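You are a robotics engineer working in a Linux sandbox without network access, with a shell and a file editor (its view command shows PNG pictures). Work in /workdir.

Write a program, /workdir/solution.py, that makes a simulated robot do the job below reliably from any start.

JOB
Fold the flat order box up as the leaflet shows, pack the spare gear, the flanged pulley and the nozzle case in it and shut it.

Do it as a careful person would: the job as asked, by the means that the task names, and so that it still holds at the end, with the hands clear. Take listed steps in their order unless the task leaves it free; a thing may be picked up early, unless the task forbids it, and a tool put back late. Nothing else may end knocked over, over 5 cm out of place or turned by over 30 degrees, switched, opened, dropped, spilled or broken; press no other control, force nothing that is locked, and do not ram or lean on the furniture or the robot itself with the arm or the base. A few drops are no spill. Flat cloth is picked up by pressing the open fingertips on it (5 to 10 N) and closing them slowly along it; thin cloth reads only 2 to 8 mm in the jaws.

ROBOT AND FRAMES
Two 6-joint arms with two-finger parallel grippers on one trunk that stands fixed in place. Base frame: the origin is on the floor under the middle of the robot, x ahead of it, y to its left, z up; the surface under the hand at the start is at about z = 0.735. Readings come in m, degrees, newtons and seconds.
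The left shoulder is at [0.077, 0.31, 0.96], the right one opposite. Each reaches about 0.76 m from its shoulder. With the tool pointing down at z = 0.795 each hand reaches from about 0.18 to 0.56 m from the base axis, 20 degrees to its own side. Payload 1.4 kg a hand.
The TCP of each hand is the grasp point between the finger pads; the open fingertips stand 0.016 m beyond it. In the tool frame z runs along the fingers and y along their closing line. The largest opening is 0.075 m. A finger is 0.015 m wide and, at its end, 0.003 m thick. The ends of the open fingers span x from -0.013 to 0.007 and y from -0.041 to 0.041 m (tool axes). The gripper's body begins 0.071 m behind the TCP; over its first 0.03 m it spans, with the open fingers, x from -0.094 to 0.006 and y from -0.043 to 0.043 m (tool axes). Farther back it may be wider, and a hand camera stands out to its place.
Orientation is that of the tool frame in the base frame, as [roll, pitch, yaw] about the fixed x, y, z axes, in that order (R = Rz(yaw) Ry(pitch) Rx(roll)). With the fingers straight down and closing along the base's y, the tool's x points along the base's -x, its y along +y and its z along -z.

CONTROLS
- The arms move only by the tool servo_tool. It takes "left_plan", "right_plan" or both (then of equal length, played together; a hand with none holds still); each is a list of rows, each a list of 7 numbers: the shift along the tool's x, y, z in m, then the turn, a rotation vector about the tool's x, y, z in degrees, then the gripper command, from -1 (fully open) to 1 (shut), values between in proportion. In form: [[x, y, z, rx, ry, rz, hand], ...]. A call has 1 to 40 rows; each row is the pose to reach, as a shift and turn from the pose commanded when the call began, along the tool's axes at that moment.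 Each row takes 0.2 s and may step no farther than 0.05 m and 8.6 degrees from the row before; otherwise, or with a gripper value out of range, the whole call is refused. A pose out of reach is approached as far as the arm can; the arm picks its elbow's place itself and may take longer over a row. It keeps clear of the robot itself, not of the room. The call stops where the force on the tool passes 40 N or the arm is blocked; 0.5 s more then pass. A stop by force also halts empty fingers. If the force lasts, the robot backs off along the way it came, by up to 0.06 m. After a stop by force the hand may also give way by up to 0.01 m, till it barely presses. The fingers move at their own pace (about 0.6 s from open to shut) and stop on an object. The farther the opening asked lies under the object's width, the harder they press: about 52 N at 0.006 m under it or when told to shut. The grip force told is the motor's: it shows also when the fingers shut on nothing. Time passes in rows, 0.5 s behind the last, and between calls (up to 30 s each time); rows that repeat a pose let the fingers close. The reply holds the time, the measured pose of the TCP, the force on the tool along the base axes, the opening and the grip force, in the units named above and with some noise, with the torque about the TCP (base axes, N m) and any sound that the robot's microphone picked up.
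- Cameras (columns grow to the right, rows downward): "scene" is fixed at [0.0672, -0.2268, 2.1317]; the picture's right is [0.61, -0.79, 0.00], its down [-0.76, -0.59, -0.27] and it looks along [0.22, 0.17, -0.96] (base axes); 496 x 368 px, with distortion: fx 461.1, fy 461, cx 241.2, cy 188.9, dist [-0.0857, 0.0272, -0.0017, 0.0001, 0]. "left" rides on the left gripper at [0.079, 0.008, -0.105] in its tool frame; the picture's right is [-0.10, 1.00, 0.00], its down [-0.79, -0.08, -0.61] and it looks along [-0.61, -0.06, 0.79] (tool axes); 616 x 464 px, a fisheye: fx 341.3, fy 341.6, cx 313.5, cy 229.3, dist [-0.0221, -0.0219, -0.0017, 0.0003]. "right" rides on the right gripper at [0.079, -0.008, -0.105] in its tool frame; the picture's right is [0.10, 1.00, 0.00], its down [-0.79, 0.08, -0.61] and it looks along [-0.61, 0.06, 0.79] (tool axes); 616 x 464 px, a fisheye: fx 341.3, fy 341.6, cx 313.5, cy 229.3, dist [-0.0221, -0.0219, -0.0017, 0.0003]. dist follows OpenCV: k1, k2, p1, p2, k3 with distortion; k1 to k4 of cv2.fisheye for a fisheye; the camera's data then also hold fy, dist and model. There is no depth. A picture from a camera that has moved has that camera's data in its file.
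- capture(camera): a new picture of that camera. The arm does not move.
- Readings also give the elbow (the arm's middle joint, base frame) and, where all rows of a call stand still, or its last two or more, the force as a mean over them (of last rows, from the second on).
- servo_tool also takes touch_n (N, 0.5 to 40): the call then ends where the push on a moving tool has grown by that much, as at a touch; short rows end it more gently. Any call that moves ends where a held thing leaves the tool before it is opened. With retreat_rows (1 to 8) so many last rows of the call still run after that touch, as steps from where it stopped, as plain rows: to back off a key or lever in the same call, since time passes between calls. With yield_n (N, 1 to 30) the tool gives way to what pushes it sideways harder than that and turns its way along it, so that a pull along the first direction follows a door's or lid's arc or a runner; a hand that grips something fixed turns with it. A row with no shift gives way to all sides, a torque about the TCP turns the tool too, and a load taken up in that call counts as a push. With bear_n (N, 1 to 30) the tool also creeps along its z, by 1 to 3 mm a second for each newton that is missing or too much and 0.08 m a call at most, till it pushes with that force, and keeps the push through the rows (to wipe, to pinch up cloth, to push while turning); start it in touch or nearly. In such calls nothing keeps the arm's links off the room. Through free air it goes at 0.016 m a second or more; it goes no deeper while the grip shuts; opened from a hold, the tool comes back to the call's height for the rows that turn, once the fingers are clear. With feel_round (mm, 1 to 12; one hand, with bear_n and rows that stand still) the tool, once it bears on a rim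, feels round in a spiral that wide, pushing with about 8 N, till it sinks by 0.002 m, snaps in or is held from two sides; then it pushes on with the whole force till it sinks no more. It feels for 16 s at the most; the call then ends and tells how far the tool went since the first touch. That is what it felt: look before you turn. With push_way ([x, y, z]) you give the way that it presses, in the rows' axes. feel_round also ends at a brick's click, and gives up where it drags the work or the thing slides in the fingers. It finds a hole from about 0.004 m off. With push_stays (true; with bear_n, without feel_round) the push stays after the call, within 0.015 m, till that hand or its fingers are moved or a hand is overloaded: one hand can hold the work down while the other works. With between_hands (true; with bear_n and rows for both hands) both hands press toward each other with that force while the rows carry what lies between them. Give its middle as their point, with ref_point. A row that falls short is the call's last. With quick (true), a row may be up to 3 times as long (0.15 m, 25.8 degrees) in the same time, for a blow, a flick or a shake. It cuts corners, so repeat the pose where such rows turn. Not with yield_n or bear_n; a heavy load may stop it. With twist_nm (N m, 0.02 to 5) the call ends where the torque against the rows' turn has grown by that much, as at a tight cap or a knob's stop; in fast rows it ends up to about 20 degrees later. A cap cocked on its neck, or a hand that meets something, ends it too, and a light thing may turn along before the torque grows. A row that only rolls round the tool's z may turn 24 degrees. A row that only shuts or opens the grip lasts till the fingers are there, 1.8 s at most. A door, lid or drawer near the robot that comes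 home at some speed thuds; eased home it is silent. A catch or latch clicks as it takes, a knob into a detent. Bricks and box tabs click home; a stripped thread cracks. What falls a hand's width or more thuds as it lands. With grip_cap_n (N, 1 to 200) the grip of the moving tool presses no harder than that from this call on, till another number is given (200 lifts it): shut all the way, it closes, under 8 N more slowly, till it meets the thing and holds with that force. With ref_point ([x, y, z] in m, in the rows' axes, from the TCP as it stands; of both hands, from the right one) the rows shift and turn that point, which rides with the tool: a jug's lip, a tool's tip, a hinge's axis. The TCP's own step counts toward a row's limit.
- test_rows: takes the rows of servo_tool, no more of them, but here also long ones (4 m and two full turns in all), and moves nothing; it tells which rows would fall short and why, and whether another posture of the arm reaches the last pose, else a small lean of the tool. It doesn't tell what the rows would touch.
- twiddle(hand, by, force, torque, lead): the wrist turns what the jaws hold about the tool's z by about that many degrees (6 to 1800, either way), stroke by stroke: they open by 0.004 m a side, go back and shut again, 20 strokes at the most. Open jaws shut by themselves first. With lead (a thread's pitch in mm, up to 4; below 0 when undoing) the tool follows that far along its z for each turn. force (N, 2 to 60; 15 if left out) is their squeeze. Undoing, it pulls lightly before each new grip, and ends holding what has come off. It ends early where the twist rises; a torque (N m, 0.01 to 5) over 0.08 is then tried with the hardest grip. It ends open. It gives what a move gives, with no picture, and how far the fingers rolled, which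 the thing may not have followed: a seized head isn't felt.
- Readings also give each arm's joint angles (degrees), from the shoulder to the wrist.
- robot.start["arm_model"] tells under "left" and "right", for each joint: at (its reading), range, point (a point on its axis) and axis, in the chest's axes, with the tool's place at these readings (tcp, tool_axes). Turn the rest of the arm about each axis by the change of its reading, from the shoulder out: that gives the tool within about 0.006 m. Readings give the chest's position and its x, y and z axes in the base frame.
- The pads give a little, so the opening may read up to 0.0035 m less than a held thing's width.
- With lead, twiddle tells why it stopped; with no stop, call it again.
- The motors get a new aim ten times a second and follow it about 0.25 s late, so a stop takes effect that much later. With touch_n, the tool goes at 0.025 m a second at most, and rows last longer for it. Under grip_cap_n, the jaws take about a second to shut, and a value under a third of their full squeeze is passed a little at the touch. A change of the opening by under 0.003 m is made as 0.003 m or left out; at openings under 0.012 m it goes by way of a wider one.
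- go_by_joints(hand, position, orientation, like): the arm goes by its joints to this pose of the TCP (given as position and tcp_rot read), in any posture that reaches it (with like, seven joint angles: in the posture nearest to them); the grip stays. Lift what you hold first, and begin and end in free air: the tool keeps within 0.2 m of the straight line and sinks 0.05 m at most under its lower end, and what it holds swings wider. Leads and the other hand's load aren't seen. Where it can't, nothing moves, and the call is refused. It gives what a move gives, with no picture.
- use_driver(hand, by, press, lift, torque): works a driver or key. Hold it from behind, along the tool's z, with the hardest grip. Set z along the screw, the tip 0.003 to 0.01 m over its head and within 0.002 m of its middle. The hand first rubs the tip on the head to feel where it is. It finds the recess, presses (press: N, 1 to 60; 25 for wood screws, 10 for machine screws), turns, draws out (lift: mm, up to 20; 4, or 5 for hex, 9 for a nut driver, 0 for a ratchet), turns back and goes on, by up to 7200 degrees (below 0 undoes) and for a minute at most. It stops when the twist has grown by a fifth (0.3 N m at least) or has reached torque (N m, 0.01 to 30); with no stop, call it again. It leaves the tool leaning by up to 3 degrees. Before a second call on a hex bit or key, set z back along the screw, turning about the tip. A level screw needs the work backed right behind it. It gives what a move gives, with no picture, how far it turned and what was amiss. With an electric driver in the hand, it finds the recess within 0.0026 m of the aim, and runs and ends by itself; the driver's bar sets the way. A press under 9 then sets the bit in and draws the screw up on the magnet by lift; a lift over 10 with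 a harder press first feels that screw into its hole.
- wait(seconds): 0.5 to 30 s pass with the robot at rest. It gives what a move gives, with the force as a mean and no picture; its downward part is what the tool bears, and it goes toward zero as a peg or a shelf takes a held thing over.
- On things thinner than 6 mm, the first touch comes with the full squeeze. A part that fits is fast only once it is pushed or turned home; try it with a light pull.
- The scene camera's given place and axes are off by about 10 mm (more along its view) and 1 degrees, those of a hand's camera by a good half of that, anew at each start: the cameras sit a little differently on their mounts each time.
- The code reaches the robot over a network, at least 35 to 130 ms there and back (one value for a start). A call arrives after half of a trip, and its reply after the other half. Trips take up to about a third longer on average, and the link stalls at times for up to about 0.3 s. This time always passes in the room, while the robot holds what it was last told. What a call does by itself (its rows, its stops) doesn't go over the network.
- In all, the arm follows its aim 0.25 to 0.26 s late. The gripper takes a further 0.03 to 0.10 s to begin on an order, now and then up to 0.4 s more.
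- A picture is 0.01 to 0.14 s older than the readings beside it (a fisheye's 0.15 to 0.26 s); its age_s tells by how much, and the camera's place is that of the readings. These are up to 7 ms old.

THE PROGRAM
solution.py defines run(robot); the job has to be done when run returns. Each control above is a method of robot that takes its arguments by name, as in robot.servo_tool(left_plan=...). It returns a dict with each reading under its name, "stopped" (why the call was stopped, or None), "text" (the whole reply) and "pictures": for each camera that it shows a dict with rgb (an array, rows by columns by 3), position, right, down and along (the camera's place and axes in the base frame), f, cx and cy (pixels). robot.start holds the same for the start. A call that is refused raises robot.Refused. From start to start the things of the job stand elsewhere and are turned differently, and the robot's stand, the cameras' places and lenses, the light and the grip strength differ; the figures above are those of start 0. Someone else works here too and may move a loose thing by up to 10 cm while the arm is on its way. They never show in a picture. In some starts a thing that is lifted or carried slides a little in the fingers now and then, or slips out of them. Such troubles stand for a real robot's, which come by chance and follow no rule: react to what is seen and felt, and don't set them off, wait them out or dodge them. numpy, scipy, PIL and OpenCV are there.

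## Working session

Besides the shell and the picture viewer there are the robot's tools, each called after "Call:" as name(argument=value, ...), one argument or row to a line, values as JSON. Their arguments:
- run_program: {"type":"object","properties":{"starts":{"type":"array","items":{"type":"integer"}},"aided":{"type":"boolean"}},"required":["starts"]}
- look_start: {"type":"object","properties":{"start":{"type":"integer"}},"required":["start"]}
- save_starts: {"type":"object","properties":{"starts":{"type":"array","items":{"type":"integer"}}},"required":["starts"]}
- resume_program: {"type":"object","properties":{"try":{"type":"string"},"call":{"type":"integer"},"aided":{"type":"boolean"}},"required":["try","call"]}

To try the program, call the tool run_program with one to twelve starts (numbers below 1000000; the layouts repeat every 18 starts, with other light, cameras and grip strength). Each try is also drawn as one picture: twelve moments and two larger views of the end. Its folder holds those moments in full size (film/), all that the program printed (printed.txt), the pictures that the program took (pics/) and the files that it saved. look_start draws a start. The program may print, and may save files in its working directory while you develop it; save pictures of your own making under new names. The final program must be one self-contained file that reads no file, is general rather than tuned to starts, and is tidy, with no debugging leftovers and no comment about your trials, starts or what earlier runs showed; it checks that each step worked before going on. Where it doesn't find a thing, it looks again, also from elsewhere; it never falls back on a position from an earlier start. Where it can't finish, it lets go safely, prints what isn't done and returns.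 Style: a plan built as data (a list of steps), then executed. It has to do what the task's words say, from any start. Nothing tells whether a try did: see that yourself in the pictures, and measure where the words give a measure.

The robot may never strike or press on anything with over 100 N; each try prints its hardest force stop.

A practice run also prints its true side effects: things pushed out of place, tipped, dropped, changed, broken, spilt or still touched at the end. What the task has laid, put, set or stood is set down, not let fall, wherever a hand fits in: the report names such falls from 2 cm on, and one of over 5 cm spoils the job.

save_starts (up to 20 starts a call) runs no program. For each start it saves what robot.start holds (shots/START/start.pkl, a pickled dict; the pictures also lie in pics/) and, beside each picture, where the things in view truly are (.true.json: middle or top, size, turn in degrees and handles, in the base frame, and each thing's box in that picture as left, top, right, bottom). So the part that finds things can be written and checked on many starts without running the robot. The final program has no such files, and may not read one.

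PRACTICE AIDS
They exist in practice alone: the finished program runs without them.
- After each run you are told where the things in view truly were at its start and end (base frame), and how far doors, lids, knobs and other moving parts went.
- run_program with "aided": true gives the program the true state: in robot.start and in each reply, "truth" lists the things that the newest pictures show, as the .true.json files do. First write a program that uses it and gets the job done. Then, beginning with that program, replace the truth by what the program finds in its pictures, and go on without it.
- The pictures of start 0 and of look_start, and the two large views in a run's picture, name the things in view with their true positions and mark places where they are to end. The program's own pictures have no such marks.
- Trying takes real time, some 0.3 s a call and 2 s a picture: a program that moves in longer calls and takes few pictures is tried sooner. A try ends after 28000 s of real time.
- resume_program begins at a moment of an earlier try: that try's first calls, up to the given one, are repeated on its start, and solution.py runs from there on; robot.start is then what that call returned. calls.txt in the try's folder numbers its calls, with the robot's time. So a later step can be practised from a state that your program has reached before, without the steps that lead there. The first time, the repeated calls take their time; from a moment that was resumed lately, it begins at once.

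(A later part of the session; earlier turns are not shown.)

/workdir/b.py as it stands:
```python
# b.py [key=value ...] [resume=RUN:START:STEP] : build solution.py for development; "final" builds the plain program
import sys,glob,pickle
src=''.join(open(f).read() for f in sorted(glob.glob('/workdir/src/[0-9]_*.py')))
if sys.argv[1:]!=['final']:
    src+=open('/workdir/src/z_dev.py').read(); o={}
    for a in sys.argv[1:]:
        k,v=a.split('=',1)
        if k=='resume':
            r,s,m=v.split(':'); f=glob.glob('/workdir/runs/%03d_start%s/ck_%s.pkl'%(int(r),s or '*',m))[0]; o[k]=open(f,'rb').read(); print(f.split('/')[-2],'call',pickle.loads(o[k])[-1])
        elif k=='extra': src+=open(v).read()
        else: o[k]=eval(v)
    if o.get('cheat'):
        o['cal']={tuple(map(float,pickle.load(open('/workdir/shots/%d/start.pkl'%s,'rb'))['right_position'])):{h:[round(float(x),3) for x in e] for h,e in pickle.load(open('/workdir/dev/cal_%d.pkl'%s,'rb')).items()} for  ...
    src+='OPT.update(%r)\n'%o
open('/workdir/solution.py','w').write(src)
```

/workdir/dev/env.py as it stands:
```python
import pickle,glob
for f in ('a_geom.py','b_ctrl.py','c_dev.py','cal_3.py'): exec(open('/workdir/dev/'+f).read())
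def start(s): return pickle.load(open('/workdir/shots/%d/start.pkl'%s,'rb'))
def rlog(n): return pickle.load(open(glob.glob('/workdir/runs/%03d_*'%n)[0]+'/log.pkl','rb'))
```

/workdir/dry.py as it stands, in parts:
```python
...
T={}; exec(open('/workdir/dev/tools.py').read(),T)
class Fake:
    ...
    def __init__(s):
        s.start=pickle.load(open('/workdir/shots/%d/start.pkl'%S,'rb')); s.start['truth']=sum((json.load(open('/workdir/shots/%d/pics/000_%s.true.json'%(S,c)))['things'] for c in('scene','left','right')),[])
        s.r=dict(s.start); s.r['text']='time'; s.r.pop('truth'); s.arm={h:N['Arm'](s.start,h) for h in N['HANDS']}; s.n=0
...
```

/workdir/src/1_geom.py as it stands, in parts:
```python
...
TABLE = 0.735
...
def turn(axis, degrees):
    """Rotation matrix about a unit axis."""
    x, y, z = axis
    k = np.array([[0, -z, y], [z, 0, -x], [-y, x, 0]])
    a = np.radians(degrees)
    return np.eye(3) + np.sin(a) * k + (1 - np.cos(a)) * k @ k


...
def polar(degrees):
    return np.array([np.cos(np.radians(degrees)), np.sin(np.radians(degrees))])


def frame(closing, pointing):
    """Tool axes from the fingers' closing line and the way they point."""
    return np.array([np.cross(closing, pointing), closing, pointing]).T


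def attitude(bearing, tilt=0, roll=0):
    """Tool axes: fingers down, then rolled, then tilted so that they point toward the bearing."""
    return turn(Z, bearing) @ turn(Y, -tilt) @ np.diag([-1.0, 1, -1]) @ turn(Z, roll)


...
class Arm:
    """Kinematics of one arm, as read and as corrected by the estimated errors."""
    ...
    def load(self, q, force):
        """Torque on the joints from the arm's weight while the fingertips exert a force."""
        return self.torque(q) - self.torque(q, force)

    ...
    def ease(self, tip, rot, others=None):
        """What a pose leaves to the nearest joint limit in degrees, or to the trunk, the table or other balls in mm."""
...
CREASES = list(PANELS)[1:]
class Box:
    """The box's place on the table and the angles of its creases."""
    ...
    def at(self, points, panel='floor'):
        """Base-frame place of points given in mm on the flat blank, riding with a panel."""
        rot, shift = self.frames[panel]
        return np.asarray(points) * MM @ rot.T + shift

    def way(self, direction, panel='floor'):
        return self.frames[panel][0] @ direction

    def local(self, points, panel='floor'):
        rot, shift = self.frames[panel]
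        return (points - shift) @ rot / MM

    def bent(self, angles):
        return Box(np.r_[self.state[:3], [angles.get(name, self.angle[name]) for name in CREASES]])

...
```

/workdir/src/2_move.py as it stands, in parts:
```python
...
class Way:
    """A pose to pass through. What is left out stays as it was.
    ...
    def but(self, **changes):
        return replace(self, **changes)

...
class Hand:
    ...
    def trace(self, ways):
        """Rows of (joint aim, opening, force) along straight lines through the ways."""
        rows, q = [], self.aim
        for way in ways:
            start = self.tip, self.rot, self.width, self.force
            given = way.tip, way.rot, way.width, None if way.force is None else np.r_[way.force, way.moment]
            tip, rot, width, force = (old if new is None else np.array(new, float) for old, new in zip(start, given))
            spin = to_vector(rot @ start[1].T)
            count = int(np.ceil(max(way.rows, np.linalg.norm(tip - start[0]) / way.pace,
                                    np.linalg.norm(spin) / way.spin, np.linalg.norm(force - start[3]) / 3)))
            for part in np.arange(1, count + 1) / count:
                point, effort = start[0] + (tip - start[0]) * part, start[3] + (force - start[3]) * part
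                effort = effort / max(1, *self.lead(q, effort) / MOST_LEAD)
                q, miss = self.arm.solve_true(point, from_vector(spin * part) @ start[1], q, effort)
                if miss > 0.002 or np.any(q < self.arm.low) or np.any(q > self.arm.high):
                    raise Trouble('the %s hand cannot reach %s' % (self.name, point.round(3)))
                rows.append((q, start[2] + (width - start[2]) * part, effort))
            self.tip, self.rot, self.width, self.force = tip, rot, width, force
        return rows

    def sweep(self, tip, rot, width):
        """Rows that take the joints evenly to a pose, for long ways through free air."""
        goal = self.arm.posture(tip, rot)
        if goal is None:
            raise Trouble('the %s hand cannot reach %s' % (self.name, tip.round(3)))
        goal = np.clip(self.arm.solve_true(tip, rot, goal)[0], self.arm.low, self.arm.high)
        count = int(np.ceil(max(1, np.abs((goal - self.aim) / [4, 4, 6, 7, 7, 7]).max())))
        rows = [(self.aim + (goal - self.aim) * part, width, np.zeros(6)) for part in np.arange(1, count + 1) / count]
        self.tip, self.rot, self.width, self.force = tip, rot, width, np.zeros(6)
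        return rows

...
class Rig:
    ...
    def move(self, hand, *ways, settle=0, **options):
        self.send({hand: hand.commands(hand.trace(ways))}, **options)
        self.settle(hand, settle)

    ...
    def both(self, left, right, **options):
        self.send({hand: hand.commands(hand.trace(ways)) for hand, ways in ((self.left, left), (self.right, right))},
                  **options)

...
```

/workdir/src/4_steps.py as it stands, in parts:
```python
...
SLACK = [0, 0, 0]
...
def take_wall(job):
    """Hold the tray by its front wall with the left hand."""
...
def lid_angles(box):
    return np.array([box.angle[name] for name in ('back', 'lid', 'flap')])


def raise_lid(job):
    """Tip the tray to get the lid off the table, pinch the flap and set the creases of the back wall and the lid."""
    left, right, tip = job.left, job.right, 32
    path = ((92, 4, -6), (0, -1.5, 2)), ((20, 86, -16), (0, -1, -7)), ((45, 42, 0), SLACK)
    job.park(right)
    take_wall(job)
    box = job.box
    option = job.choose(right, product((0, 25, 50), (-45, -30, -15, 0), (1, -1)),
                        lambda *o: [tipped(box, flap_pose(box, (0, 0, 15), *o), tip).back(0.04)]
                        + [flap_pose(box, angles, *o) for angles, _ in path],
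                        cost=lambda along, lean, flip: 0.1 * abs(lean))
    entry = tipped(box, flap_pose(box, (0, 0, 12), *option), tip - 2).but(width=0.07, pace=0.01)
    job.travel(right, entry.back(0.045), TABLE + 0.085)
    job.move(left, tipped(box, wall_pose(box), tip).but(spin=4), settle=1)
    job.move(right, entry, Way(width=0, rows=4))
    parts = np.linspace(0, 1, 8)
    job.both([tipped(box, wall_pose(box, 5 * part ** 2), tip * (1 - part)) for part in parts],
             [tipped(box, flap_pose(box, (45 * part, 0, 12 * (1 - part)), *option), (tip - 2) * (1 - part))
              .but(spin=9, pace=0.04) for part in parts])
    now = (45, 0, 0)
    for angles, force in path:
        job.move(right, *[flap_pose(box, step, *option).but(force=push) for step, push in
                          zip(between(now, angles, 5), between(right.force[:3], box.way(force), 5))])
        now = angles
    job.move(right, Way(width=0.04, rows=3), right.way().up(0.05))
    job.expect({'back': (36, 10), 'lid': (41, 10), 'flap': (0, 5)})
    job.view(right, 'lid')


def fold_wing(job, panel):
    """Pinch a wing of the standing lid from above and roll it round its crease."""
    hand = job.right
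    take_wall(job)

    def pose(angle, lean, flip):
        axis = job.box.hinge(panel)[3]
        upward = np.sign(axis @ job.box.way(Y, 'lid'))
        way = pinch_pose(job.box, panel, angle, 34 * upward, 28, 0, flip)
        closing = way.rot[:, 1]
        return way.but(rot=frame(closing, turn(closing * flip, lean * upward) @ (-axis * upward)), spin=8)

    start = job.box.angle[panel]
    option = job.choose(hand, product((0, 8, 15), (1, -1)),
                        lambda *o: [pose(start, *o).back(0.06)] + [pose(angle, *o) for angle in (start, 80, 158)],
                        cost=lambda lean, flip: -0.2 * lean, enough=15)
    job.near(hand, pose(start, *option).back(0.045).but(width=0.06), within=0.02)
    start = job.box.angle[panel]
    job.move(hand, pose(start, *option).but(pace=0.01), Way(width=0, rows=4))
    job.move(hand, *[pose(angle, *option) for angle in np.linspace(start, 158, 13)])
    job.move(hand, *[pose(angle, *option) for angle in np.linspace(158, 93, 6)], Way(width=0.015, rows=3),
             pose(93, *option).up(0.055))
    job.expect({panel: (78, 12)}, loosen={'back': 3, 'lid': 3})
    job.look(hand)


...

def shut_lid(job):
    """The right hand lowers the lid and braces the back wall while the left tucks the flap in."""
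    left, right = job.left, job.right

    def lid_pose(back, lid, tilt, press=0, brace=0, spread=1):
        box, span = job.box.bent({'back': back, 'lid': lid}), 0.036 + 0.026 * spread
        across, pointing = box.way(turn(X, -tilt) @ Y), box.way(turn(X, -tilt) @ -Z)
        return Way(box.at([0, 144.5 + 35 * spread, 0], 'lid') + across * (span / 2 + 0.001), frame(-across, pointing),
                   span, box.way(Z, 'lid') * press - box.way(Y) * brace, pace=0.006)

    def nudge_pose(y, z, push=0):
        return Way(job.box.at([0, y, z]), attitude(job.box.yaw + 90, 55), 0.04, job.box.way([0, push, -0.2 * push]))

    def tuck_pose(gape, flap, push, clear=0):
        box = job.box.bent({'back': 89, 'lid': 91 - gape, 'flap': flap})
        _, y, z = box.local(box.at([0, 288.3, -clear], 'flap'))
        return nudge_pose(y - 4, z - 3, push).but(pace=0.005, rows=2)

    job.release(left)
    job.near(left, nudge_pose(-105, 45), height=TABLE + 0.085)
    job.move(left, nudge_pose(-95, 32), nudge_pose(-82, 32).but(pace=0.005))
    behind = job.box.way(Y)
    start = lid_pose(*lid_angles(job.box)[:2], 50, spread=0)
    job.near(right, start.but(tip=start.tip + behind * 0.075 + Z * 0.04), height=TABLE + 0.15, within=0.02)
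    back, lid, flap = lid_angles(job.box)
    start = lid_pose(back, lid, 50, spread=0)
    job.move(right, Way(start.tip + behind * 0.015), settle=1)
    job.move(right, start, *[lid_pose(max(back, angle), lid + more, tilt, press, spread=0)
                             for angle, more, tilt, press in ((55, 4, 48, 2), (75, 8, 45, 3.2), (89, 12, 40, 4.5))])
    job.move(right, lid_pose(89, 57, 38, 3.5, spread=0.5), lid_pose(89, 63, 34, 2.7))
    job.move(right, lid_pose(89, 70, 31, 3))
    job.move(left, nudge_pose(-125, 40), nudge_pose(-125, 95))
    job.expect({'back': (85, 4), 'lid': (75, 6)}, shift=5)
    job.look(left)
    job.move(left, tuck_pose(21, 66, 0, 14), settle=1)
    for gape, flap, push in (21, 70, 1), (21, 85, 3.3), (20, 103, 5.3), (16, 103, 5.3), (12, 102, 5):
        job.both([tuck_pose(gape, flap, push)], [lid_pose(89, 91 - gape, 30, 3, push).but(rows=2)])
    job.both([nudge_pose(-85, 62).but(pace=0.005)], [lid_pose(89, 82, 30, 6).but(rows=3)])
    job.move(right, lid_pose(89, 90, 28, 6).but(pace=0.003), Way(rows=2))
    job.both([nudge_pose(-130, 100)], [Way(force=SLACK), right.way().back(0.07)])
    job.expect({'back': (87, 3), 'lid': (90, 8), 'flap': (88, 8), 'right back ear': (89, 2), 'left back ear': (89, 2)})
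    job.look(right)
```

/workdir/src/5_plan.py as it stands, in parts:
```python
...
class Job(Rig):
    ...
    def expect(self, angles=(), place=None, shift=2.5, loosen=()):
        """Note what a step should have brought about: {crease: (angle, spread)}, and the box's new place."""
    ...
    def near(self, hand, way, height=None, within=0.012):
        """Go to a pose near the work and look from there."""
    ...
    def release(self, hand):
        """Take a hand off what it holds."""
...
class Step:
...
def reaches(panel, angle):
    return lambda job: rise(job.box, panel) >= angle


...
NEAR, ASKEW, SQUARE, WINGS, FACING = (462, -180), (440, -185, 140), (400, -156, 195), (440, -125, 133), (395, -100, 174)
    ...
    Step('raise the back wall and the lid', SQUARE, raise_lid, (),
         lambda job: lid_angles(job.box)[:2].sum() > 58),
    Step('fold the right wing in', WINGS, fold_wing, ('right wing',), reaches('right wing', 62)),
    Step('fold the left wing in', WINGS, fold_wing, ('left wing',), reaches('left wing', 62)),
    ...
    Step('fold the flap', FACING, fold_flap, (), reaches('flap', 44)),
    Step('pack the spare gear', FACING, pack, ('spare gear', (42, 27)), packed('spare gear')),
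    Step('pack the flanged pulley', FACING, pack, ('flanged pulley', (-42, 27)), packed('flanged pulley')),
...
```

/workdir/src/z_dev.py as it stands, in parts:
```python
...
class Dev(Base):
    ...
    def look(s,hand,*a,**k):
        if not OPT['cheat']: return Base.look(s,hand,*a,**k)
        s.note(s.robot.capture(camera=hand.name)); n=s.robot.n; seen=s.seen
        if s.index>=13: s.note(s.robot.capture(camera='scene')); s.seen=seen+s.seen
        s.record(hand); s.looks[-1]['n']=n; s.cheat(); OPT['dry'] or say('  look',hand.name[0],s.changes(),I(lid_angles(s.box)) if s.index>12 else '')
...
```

```bash
cd /workdir; python3 - <<'E'
s=open('src/4_steps.py').read()
a=s.index("def shut_lid(job):")
s=s[:a]+'''def shut_lid(job):
    """The right hand lowers the lid and braces the back wall while the left tucks the flap in."""
    left, right, span = job.left, job.right, 0.07

    def lid_pose(back, lid, press=0, brace=0):
        box = job.box.bent({'back': back, 'lid': lid})
        tilt = np.interp(back + lid, (100, 150, 160, 180), (50, 43, 38, 33))
        across, pointing = box.way(turn(X, -tilt) @ Y), box.way(turn(X, -tilt) @ -Z)
        return Way(box.at([0, 179.5, 0], 'lid') + across * (span / 2 + 0.001), frame(-across, pointing), span,
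                   box.way(Z, 'lid') * press - box.way(Y) * brace, pace=0.006)

    def nudge_pose(y, z, push=0):
        return Way(job.box.at([0, y, z]), attitude(job.box.yaw + 90, 55), 0.04, job.box.way([0, push, -0.2 * push]))

    def tuck_pose(gape, flap, push, clear=0):
        box = job.box.bent({'back': 89, 'lid': 91 - gape, 'flap': flap})
        _, y, z = box.local(box.at([0, 288.3, -clear], 'flap'))
        return nudge_pose(y - 4, z - 3, push).but(pace=0.005, rows=2)

    job.release(left)
    job.near(left, nudge_pose(-105, 45), height=TABLE + 0.085)
    job.move(left, nudge_pose(-95, 32), nudge_pose(-81, 32).but(pace=0.005))
    behind = job.box.way(Y)
    start = lid_pose(*lid_angles(job.box)[:2])
    job.near(right, start.but(tip=start.tip + behind * 0.075 + Z * 0.04), height=TABLE + 0.15, within=0.02)
    back, lid, flap = lid_angles(job.box)
    job.move(right, Way(lid_pose(back, lid).tip + behind * 0.015), settle=1)
    job.move(right, *[lid_pose(back + (89 - back) * part, lid + (59 - lid) * part ** 2, 2.7 * part)
                      for part in np.linspace(0, 1, 5)])
    job.move(left, nudge_pose(-125, 40), nudge_pose(-120, 112))
    job.expect({'back': (85, 4), 'lid': (65, 6)}, shift=5)
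    job.look(left)
    job.move(left, tuck_pose(30, flap + 3, 0, 14), settle=1)
    for gape, angle, push in (30, flap + 15, 1.5), (30, 90, 4), (30, 115, 6.5), (20, 108, 5.5), (11, 102, 5):
        job.both([tuck_pose(gape, angle, push)], [lid_pose(89, 91 - gape, 3, push).but(rows=2)])
    job.both([nudge_pose(-85, 62).but(pace=0.005)], [lid_pose(89, 82, 6).but(rows=3)])
    job.move(right, lid_pose(89, 90, 6).but(pace=0.003), Way(rows=2))
    job.both([nudge_pose(-130, 100)], [Way(force=SLACK), right.way().back(0.07)])
    job.expect({'back': (87, 3), 'lid': (90, 8), 'flap': (88, 8), 'right back ear': (89, 2), 'left back ear': (89, 2)})
    job.look(right)
'''
s=s.replace('''def fold_wing(job, panel):''','''def set_back(job):
    """Push the back wall upright from behind, so that it stays standing steeper."""
    hand = job.right
    take_wall(job)

    def pose(back, lid, tilt, press=0):
        box = job.box.bent({'back': back, 'lid': lid})
        return Way(box.at([0, 133, -1], 'lid'), attitude(box.yaw - 90, tilt, -90), 0,
                   box.way(np.r_[0, polar(back + 100)]) * press, pace=0.006)

    behind, start = job.box.way(Y), pose(*lid_angles(job.box)[:2], 58)
    job.near(hand, start.but(tip=start.tip + behind * 0.085 + Z * 0.04), within=0.02)
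    back, lid, _ = lid_angles(job.box)
    ways = [pose(back + (92 - back) * part, lid + 8 * part, 58 - 8 * part, 5 * part) for part in np.linspace(0, 1, 6)]
    job.move(hand, Way(ways[0].tip + behind * 0.012), settle=1)
    job.both([Way(rows=4), Way(force=behind * 4 - 8 * Z, rows=8)], ways + [Way(rows=6)])
    job.both([Way(force=-8 * Z, rows=4)], [way.but(force=SLACK, pace=0.012) for way in ways[:1:-1]]
             + [Way(ways[0].tip + behind * 0.085 + Z * 0.05)])
    job.expect({'back': (50, 8), 'lid': (lid + 3, 6), 'right back ear': (86, 2), 'left back ear': (86, 2)})
    job.look(hand)


def fold_wing(job, panel):''')
s=s.replace("((20, 86, -16), (0, -1, -7)), ((45, 42, 0), SLACK)","((24, 70, -14), (0, -1, -6)), ((45, 34, 0), SLACK)")
s=s.replace("job.expect({'back': (36, 10), 'lid': (41, 10), 'flap': (0, 5)})","job.expect({'back': (33, 10), 'lid': (33, 10), 'flap': (0, 5)})")
open('src/4_steps.py','w').write(s)
s=open('src/5_plan.py').read()
s=s.replace("""         lambda job: lid_angles(job.box)[:2].sum() > 58),
""","""         lambda job: lid_angles(job.box)[:2].sum() > 50),
    Step('stand the back wall up', SQUARE, set_back, (), reaches('back', 41)),
""")
s=s.replace("""    Step('pack the spare gear'""","""    Step('stand the back wall up again', FACING, set_back, (), reaches('back', 44)),
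    Step('pack the spare gear'""")
open('src/5_plan.py','w').write(s)
E
python3 - <<'E'
import numpy as np
N={'__name__':'__main__'}; exec(''.join(open('/workdir/src/'+f).read() for f in('1_geom.py',)),N)
t=40; T=N['turn'](N['X'],-t); print(N['frame'](-(T@N['Y']),T@-N['Z']).round(2)); print(N['attitude'](-90,t,-90).round(2)); print(N['attitude'](-90,t,90).round(2))
E
python3 b.py cheat=1 verbose=1; python3 dry.py 7 | tail -13; cat /tmp/dry/log.txt | tail -3
```

```text
[[ 1.   -0.    0.  ]
 [ 0.   -0.77 -0.64]
 [ 0.    0.64 -0.77]]
[[-1.    0.    0.  ]
 [-0.    0.77 -0.64]
 [-0.   -0.64 -0.77]]
[[ 1.    0.    0.  ]
 [ 0.   -0.77 -0.64]
 [-0.    0.64 -0.77]]
02 fold the left side up  # right 15 80,0,0,-1 # right 20 0,0,0,1
03 fold the right side up  # right 20 0,-10,0,-1
04 fold the right front ear in ** call 72 apart 20
05 fold the right back ear in 
06 fold the left back ear in 
07 fold the left front ear in 
08 start the inner wall  # right 25 -18,0,1
09 curl the inner wall up 
10 lift the front wall  ** call 110 apart 22
11 roll the front wall over th ** call 119 apart 18 ** call 120 apart 13 ** call 121 apart 18 ** call 122 apart 17 ** call 123 apart 20 ** call 124 apart 20 ** call 125 apart 21 ** call 126 apart 20
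12 press the tabs home  ** call 131 apart 19 # left 18 180,20,90
13 raise the back wall and the # right 18 50,-45,1 ** call 146 apart 22
14 stand the back wall up  TROUBLE the right hand cannot reach [ 0.5 -0.4  0.8]
   ** call 146 apart 22
14 stand the back wall up (call 191, 0s) 
TROUBLE the right hand cannot reach [ 0.5 -0.4  0.8] 
```

```bash
cd /workdir; python3 - <<'E'
s=open('src/4_steps.py').read()
s=s.replace("""    def pose(back, lid, tilt, press=0):
        box = job.box.bent({'back': back, 'lid': lid})
        return Way(box.at([0, 133, -1], 'lid'), attitude(box.yaw - 90, tilt, -90), 0,""","""    def pose(back, lid, tilt, press=0):
        box = job.box.bent({'back': back, 'lid': lid})
        return Way(box.at([0, 133, -1], 'lid'), attitude(min(box.yaw, 175) - 90, tilt, 90), 0,""")
open('src/4_steps.py','w').write(s)
E
python3 b.py cheat=1 verbose=1; python3 dry.py 7 | tail -12; cat /tmp/dry/log.txt | tail -3
```

```text
03 fold the right side up  # right 20 0,-10,0,-1
04 fold the right front ear in ** call 72 apart 20
05 fold the right back ear in 
06 fold the left back ear in 
07 fold the left front ear in 
08 start the inner wall  # right 25 -18,0,1
09 curl the inner wall up 
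10 lift the front wall  ** call 110 apart 22
11 roll the front wall over th ** call 119 apart 18 ** call 120 apart 13 ** call 121 apart 18 ** call 122 apart 17 ** call 123 apart 20 ** call 124 apart 20 ** call 125 apart 21 ** call 126 apart 20
12 press the tabs home  ** call 131 apart 19 # left 18 180,20,90
13 raise the back wall and the # right 18 50,-45,1 ** call 146 apart 22
14 stand the back wall up  TROUBLE the right hand cannot reach [ 0.5 -0.4  0.8]
   ** call 146 apart 22
14 stand the back wall up (call 191, 0s) 
TROUBLE the right hand cannot reach [ 0.5 -0.4  0.8] 
```

```bash
cd /workdir; sed -i "s/cannot reach %s' % (self.name, point.round(3))/cannot reach %s' % (self.name, point.round(3).tolist())/; s/cannot reach %s' % (self.name, tip.round(3))/cannot reach %s' % (self.name, tip.round(3).tolist())/" src/2_move.py; cat > dev/load.py <<'E'
import glob,pickle,numpy as np
exec(''.join(open(f).read() for f in sorted(glob.glob('/workdir/src/[0-9]_*.py'))))
np.set_printoptions(precision=1,suppress=True,linewidth=200)
def start_of(s): return pickle.load(open('/workdir/shots/%d/start.pkl'%s,'rb'))
def box_at(place,**ang):
    st=dict(zip(CREASES,[0]*14)); st.update({k.replace('_',' '):v for k,v in ang.items()}); return Box([*place,*st.values()])
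TRAY=dict(front=89.5,top=90,inner=89,right_side=89,left_side=89,right_front_ear=90,left_front_ear=90,right_back_ear=84,left_back_ear=84)
E
cat > /tmp/t2.py <<'E'
exec(open('/workdir/dev/load.py').read())
arm=Arm(start_of(3),'right')
for place in (SQUARE,WINGS,FACING):
    b=box_at(place,**TRAY)
    for off in(-30,-15,0,15):
      for roll in (90,-90):
        def pose(back,lid,tilt): return Way(b.bent({'back':back,'lid':lid}).at([0,133,-1],'lid'),attitude(b.yaw-90+off,tilt,roll))
        s=pose(30,33,58); W=[s.but(tip=s.tip+b.way(Y)*0.085+Z*0.04),s.but(tip=s.tip+b.way(Y)*0.06+Z*0.02),s,pose(90,40,50)]
        print(place,off,roll,[round(arm.ease(w.tip,w.rot)) for w in W])
E
python3 /tmp/t2.py
```

```text
(400, -156, 195) -30 90 [17, 28, 30, 38]
(400, -156, 195) -30 -90 [-32, -36, -50, -54]
(400, -156, 195) -15 90 [-14, -1, 20, 37]
(400, -156, 195) -15 -90 [-13, -16, -25, -44]
(400, -156, 195) 0 90 [-99, -99, -5, 16]
(400, -156, 195) 0 -90 [-15, -6, -9, -24]
(400, -156, 195) 15 90 [-99, -99, -99, -3]
(400, -156, 195) 15 -90 [-99, -26, -7, -9]
(440, -125, 133) -30 90 [-99, -99, -37, 10]
(440, -125, 133) -30 -90 [-99, -99, -35, 16]
(440, -125, 133) -15 90 [-99, -99, -32, 15]
(440, -125, 133) -15 -90 [-99, -99, -38, 11]
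(440, -125, 133) 0 90 [-40, -22, 8, 24]
(440, -125, 133) 0 -90 [-99, -99, -32, 10]
(440, -125, 133) 15 90 [-32, -14, 28, 35]
(440, -125, 133) 15 -90 [-57, -48, -19, -9]
(395, -100, 174) -30 90 [30, 31, 32, 32]
(395, -100, 174) -30 -90 [-50, -39, -15, -3]
(395, -100, 174) -15 90 [31, 30, 30, 41]
(395, -100, 174) -15 -90 [-42, -51, -47, -27]
(395, -100, 174) 0 90 [23, 32, 31, 38]
(395, -100, 174) 0 -90 [-20, -26, -45, -55]
(395, -100, 174) 15 90 [5, 12, 27, 39]
(395, -100, 174) 15 -90 [-6, -9, -22, -43]
```

```bash
cd /workdir; sed -i "s/attitude(min(box.yaw, 175) - 90, tilt, 90)/attitude(box.yaw - 90, tilt, 90)/" src/4_steps.py; sed -i "s/Step('stand the back wall up', SQUARE/Step('stand the back wall up', FACING/" src/5_plan.py; python3 b.py cheat=1 verbose=1; python3 dry.py 7 | tail -12; python3 b.py cheat=1 verbose=1 resume=68:7:13
```

```text
068_start7 call 225
```

```bash
cd /workdir; python3 b.py cheat=1 verbose=1; timeout 200 python3 dry.py 7 2>&1 | tail -12; echo rc $?; tail -3 /tmp/dry/log.txt; python3 b.py cheat=1 verbose=1 resume=68:7:13
```

```text
rc 0
   # left 12 51,30,-180
23 pack the nozzle case (call 284, 0s) 
   # left 12 88,25,180
068_start7 call 225
```

```bash
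cd /workdir; python3 b.py cheat=1 verbose=1; ( time timeout 100 python3 dry.py 7 ) 2>&1 | tail -12; echo rc $?; tail -8 /tmp/dry/log.txt; free -m; ps aux --sort=-%mem | head -4 | cut -c1-200
```

```text
bash: line 267:  8891 Killed                     timeout 100 python3 dry.py 7

real	0m13.864s
user	0m10.438s
sys	0m3.350s
rc 0
   # right 14 0,-55,1
20 stand the back wall up again (call 245, 0s) 
21 pack the spare gear (call 254, 0s) 
   # left 12 49,15,-180
22 pack the flanged pulley (call 270, 0s) 
   # left 12 51,30,-180
23 pack the nozzle case (call 284, 0s) 
   # left 12 88,25,180
               total        used        free      shared  buff/cache   available
Mem:            3984         231        3859          13          36        3753
Swap:              0           0           0
USER       PID %CPU %MEM    VSZ   RSS TTY      STAT START   TIME COMMAND
root         1  0.2  0.3  66012 13596 ?        S<Ll 01:00   0:36 /process_api --firecracker-init --addr 0.0.0.0:2024 --max-ws-buffer-size 32768 --block-local-connections --log-vsock-port 5002 --contro
agent     8897  0.0  0.1   7112  4232 ?        R    05:36   0:00 ps aux --sort=-%mem
```

```bash
cd /workdir; sed -i "s/s.seen=seen+s.seen/s.seen=list(set(seen+s.seen))/" src/z_dev.py; python3 b.py cheat=1 verbose=1; timeout 100 python3 dry.py 7 2>&1 | tail -12;  python3 b.py cheat=1 verbose=1 resume=68:7:13
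```

```text
13 raise the back wall and the # right 18 50,-45,1 ** call 146 apart 22
14 stand the back wall up 
15 fold the right wing in  # right 9 0,-1 ** call 159 apart 11 ** call 160 apart 12
16 fold the left wing in  # right 15 0,1
17 set the left wing 
18 set the right wing 
19 fold the flap  # right 14 0,-55,1
20 stand the back wall up agai
21 pack the spare gear  # left 12 49,15,-180
22 pack the flanged pulley  # left 12 51,30,-180
23 pack the nozzle case  # left 12 88,25,180
24 shut the lid  LEFT []
068_start7 call 225
```

Call:
resume_program(
  try="068_start7",
  call=225,
  aided=true,
)

```text
start 7: the program ran to its end; ended at 542 s after 45 calls; force stops 0; side effects: order box front is still touched; order box inner is still touched; picture: runs/074_start7/film.png
truly, at the start (base frame, m): flat order box middle [0.505, -0.191, 0.736], turned 164.0 degrees; spare gear middle [0.437, 0.154, 0.754], turned -96.0 degrees; flat order box inside top [0.505, -0.193, 0.738], turned 164.0 degrees; flanged pulley middle [0.52, 0.145, 0.754], turned -96.0 degrees; nozzle case middle [0.602, 0.135, 0.754], turned -92.0 degrees; flat order box right side middle [0.394, -0.16, 0.736], turned to 0.0 degrees (shut 90.0, open 0.0); order board middle [0.515, 0.145, 0.74], turned -96.0 degrees; flat order box right back ear middle [0.367, -0.256, 0.736], turned to 0.0 degrees (shut 90.0, open 0.0); flat order box right front ear middle [0.423, -0.061, 0.736], turned to -0.0 degrees (shut 90.0, open 0.0); flat order box right lid wing middle [0.349, -0.354, 0.736], turned to 0.0 degrees (shut 90.0, open 0.0); flat order box back wall middle [0.478, -0.288, 0.736], turned to -0.0 degrees (shut 90.0, open 0.0); flat order box front wall middle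 [0.533, -0.095, 0.736], turned to -0.0 degrees (shut 90.0, open 0.0); flat order box wall top middle [0.541, -0.068, 0.736], turned to -0.0 degrees (shut 90.0, open 0.0); flat order box inner wall middle [0.548, -0.042, 0.736], turned to 0.0 degrees (shut 90.0, open 0.0); flat order box lid middle [0.451, -0.38, 0.736], turned to 0.0 degrees (shut 90.0, open 0.0); flat order box left side middle [0.617, -0.223, 0.736], turned to 0.0 degrees (shut 90.0, open 0.0)
truly, at the end (base frame, m): flat order box middle [0.395, -0.102, 0.737], turned 173.0 degrees; spare gear middle [0.437, 0.154, 0.754], turned -96.0 degrees; flat order box inside top [0.395, -0.104, 0.738], turned 173.0 degrees; flanged pulley middle [0.52, 0.145, 0.754], turned -96.0 degrees; nozzle case middle [0.602, 0.135, 0.754], turned -92.0 degrees; flat order box inner wall middle [0.404, -0.032, 0.761], turned to 90.3 degrees (shut 90.0, open 0.0); flat order box front wall middle [0.405, -0.026, 0.761], turned to 89.5 degrees (shut 90.0, open 0.0); flat order box wall top middle [0.404, -0.029, 0.784], turned to 90.3 degrees (shut 90.0, open 0.0); flat order box lid flap middle [0.363, -0.366, 0.777], turned to 82.2 degrees (shut 90.0, open 0.0); flat order box right front ear middle [0.342, -0.022, 0.761], turned to 89.6 degrees (shut 90.0, open 0.0); flat order box lid middle [0.372, -0.296, 0.748], turned to 7.5 degrees (shut 90.0, open 0.0); flat order box right side middle [0.304, -0.091, 0.761], turned to 89.4 degrees (shut 90.0, open 0.0); flat order box right lid wing middle [0.267, -0.287, 0.748], turned to 0.1 degrees (shut 90.0, open 0.0); flat order box left lid wing middle [0.476, -0.312, 0.748], turned to 0.1 degrees (shut 90.0, open 0.0); flat order box left side middle [0.486,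 -0.113, 0.761], turned to 89.4 degrees (shut 90.0, open 0.0); flat order box back wall middle [0.383, -0.202, 0.737], turned to 0.4 degrees (shut 90.0, open 0.0)
truly, parts that move: flat order box right side turns from 90 (shut) to 0 (open) degrees: 0 at the start, 0 to 153.2 on the way, 89.4 at the end; flat order box right back ear turns from 90 (shut) to 0 (open) degrees: 0 at the start, -43.5 to 158.9 on the way, 82.2 at the end; flat order box right front ear turns from 90 (shut) to 0 (open) degrees: -0 at the start, -43.1 to 157.5 on the way, 89.6 at the end; flat order box right lid wing turns from 90 (shut) to 0 (open) degrees: 0 at the start, 0 to 0.2 on the way, 0.1 at the end; flat order box back wall turns from 90 (shut) to 0 (open) degrees: -0 at the start, -4.5 to 77.4 on the way, 0.4 at the end; flat order box front wall turns from 90 (shut) to 0 (open) degrees: -0 at the start, -7.5 to 90.5 on the way, 89.5 at the end; flat order box wall top turns from 90 (shut) to 0 (open) degrees: -0 at the start, -0.2 to 98.4 on the way, 90.3 at the end; flat order box inner wall turns from 90 (shut) to 0 (open) degrees: 0 at the start, -0.6 to 100.9 on the way, 90.3 at the end
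```

```bash
cd /workdir; cat runs/074_start7/log.txt | head -150 | grep -v "^     l .* w\(41\|42\|59\|75\) $"
```

```text
13 raise the back wall and the lid (call 227, 468s) 
     l 23,-71,64 e -1,-2,-3 F -1,0,-1 w40 
  look l  0,0,0
     l 0,-71,22 e 0,-2,0 F 0,0,-1 w9 @400,-157,193 
   # right 17 50,-45,1
     r 83,257,209 e -1,1,-1 F 1,1,3 w70 
     l 1,-83,20 e -1,-2,1 F 1,-2,3 w9 @397,-145,193 t32
     l 1,-85,20 e -1,-1,1 F 1,-3,4 w9 t32
     r 53,232,189 e -3,2,-2 F 0,1,2 w2 @396,-143,193 fl=13 t32
     l 0,-71,22 e 0,-2,0 F 1,-1,-3 w9 @401,-156,192 l=19 fl=1 t2
     r 51,230,147 e -1,-5,2 F 0,-1,2 w2 t2
     r 51,60,211 e -1,0,-1 F -5,-2,-4 w2 b=77 l=22 fl=-8 
     r 48,117,181 e 2,-3,1 F 5,-2,2 w2 @402,-154,193 l=74 
     r 50,140,192 e 0,1,2 F 7,0,10 w2 l=43 fl=-0 rbe=85 
     r 51,139,243 e -1,2,1 F 6,0,9 w40 
  look r b=30  34,28,0
14 stand the back wall up (call 242, 495s) 
     l -25,-117,22 e -4,-7,0 F -1,0,-10 w9 @394,-108,174 l=32 
     r 2,213,74 e -2,-5,0 F 0,-2,0 w0 b=8 l=20 
  look r  11,17,0
     r -19,171,8 e 19,-27,4 F 1,-12,-5 w0 @405,-81,176 t=92 b=0 l=-0 fl=59 
     r -3,136,18 e 3,8,-5 F 2,-5,-1 w0 fl=119 rbe=82 
     l 1,-75,22 e -2,-6,0 F -1,3,-9 w9 @395,-104,173 t=90 b=4 l=16 
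     r 8,62,58 e -8,11,0 F 0,-1,1 w0 
     l 0,-77,22 e 0,-4,0 F 0,-1,-7 w9 l=8 fl=53 
     r 1,219,63 e -1,-2,-1 F 0,1,2 w0 
  look r  7,6,53
     r 4,220,47 e -4,-3,0 F -1,0,1 w0 b=0 
  look r  4,6,54
     r 0,156,5 e 0,-10,-1 F -1,-7,-3 w0 b=-4 l=3 fl=144 
     r -1,150,4 e 1,-5,-1 F -1,-8,-4 w0 fl=151 
     l 3,-73,22 e -2,-4,0 F -1,4,-10 w9 @395,-102,173 b=0 l=8 
     r 4,66,58 e -4,9,1 F 0,-1,0 w0 
     l 2,-75,22 e 0,-2,0 F 0,-1,-8 w9 fl=75 
     r 1,221,53 e -1,-2,0 F 0,1,2 w0 
  look r  3,6,75
     r 4,221,42 e -4,-3,0 F -1,0,1 w0 b=-2 
  look r  0,6,75
     r 0,154,4 e 0,-9,-4 F -1,-7,-4 w0 l=1 fl=148 
     r -1,147,4 e 1,-2,-4 F -1,-8,-5 w0 fl=157 
     l 4,-71,22 e -2,-4,0 F -1,4,-10 w9 b=0 l=8 
     r 4,66,58 e -4,9,1 F 0,-1,0 w0 
     l 2,-73,22 e 0,-2,0 F 0,-1,-8 w9 fl=82 
     r 1,221,50 e -1,-2,0 F 0,1,2 w0 
  look r  2,6,82
LEFT ['stand the back wall up'] 
```

```bash
cd /workdir; cat dev/tools.py | cut -c1-260 | head -70
```

```text
# offline design helpers
exec(open('/workdir/dev/env.py').read())
from scipy.spatial import ConvexHull
S3=start(3); ARMS={h:Arm(S3,h) for h in HANDS}
for h in HANDS: ARMS[h].errors=np.array(CAL[h])*0+ERROR_MEAN
def parts(w):
    out={}
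    for s in (1,-1):
        out['f%+d'%s]=np.array([(x,s*(w*500+y),-t) for t,x0,x1,th in ((0,-7,5,2.5),(28,-28,7,7),(63,-54,9,20),(79,-60,10,23)) for x in (x0,x1) for y in (0,th)])*MM
    out['body']=np.array([(x,y,-t) for x in (-94,10) for y in (-45,45) for t in (80,120)])*MM
    out['cam']=np.array([(x,y,-t) for x,t in ((10,125),(10,145),(66,108),(96,130),(84,150)) for y in (-24,24)])*MM
    out['wrist']=np.array([(-44+34*np.cos(a),34*np.sin(a),-t) for a in np.arange(8)*np.pi/4 for t in (120,215)])*MM
    return out
_H={}
def hulls(w):
    k=round(w,3)
    if k not in _H: _H[k]={n:(p,ConvexHull(p)) for n,p in parts(k).items()}
    return _H[k]
def panel_pts(name,step=5):
    o=np.array(PANELS[name][3],float); P=[]
    for a,b in zip(o,np.roll(o,-1,0)): P+=list(a+(b-a)*np.linspace(0,1,int(np.linalg.norm(b-a)/2.5)+2)[:,None])
    P+=[(x,y) for x in np.arange(o[:,0].min(),o[:,0].max(),step) for y in np.arange(o[:,1].min(),o[:,1].max(),step) if cv2.pointPolygonTest(o.astype(np.float32),(x,y),False)>0]
    P=np.array(P); return np.r_[np.c_[P,np.zeros(len(P))],np.c_[P,np.full(len(P),3.)]]
PP={n:panel_pts(n) for n in PANELS}
def clear(b,tip,rot,w,lim=12):
    """mm clearances under lim: {(part,panel):d}"""
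    out={}
    for n,(p,h) in hulls(w).items():
        W=p@rot.T+tip; m=W[:,0]>0.27
        if m.any() and (W[m,2].min()-TABLE)/MM<lim: out[n,'table']=(W[m,2].min()-TABLE)/MM
    if b is not None:
      for name in PANELS:
        L=(b.at(PP[name],name)-tip)@rot
        for n,(p,h) in hulls(w).items():
            m=((L>p.min(0)-lim*MM)&(L<p.max(0)+lim*MM)).all(1)
            if m.any():
                d=(L[m]@h.equations[:,:3].T+h.equations[:,3]).max(1).min()/MM
                if d<lim: out[n,name]=d
    return out
def low(tip,rot,w):
    P=parts(w); W=np.concatenate([P['body'],P['cam'],P['wrist'],P['f+1'][8:],P['f-1'][8:]])@rot.T+tip; m=W[:,0]>0.27
    return (W[m,2].min()-TABLE)/MM if m.any() else 99
def ik(h,tip,rot,q=None):
    A=ARMS[h]; W=tip+rot@[-0.044,0,-0.182]-A.points[0]; az=heading(W); Rz=turn(Z,-az); z=Rz@rot[:,2]
    pitch=np.degrees(np.arctan2(z[0],-z[2])); sg=1 if h=='right' else -1; q5=90+np.degrees(np.arcsin(z[1]))*SG5*sg
    r=np.hypot(*W[:2]); p4=np.array([r-0.074*np.sin(np.radians(pitch))-0.02,W[2]-0.041+0.074*np.cos(np.radians(pitch))]); d=np.linalg.norm(p4)
    if d>L1+L2-0.003 or d<0.08: return None
    a1=np.degrees(np.arctan2(p4[1],p4[0])+np.arccos((L1**2+d*d-L2**2)/(2*L1*d))); el=180-np.degrees(np.arccos((L1**2+L2**2-d*d)/(2*L1*L2)))
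    q=np.array([sg*az+O[0],-a1+O[1],el+O[2],(a1-el)-pitch+O[3],q5,0.]); R=A.chain(q)[1].T@rot; q[5]=np.degrees(np.arctan2(R[1,0],R[0,0]))*np.sign(A.axes[5]@A.rot[:,2]); return q
_A=ARMS['right']; _p=_A.points; L1=np.linalg.norm(_p[2]-_p[1]); L2=np.linalg.norm(_p[3]-_p[2]); O=np.zeros(4); SG5=1
_t=_A.tcp+_A.rot@TIP; O=(_A.home-ik('right',_t,_A.rot))[:4]
_q=_A.home+[0,0,0,0,20,0]; _c=_A.chain(_q); SG5=1 if abs(ik('right',_c[0]+_c[1]@TIP,_c[1])[4]-_q[4])<2 else -1
def margin(h,tip,rot):
    q=ik(h,tip,rot)
    if q is None: return -99
    A=ARMS[h]; m=min((q-A.low).min(),(A.high-q).min(),q[2]-30)
    W=tip+rot@[-0.044,0,-0.182]
    return min(m,(W[0]-0.2)/MM/3) if W[2]<0.95 else m
def spheres(h,q,w):
    tcp,rot,p,ax=ARMS[h].chain(q); tip=tcp+rot@TIP; W=tip+rot@[-0.044,0,-0.182]; S=[]
    for a,b,r,n in ((p[1],p[2],.04,6),(p[2],p[3],.04,7),(p[3],W,.038,3),(W,W+(p[4]-W)*1.4,.036,3),(W,tip+rot@[-.044,0,-.11],.036,3)):
        S+=[np.r_[a+(b-a)*t,r] for t in np.linspace(0,1,n)]
    T=[(x,y,-100,24) for x in(-74,-42,-10) for y in(-26,0,26)]+[(78,0,-128,26),(40,0,-130,20)]+[(x,s*(w*500+y),z,r) for s in(1,-1) for x,y,z,r in((-1,1,-5,7),(-8,3,-25,14),(-12,8,-55,18),(-36,8,-62,18))]
    return np.array(S+[np.r_[tip+rot@(np.array(t[:3])*MM),t[3]*MM] for t in T])
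def apart(ql,wl,qr,wr):
    a,b=spheres('left',ql,wl),spheres('right',qr,wr); return (np.linalg.norm(a[:,None,:3]-b[None,:,:3],axis=2)-a[:,None,3]-b[None,:,3]).min()/MM
def mkbox(x,y,yaw,**a): return Box(np.r_[x,y,yaw,[a.get(n.replace(' ','_'),0) for n in CREASES]])
def draw(b,tools,view=(200,30),size=420,span=0.42,centre=None):
    az,el=view; al=np.array([np.cos(np.radians(az))*np.cos(np.radians(el)),np.sin(np.radians(az))*np.cos(np.radians(el)),-np.sin(np.radians(el))]); rt=unit(np.cross(al,Z)); dn=np.cross(al,rt)
    c=b.origin+Z*0.05 if centre is None else centre; zb=np.full((size,size),9.); im=np.full((size,size,3),255,np.uint8); yy,xx=np.mgrid[:size,:size]
```

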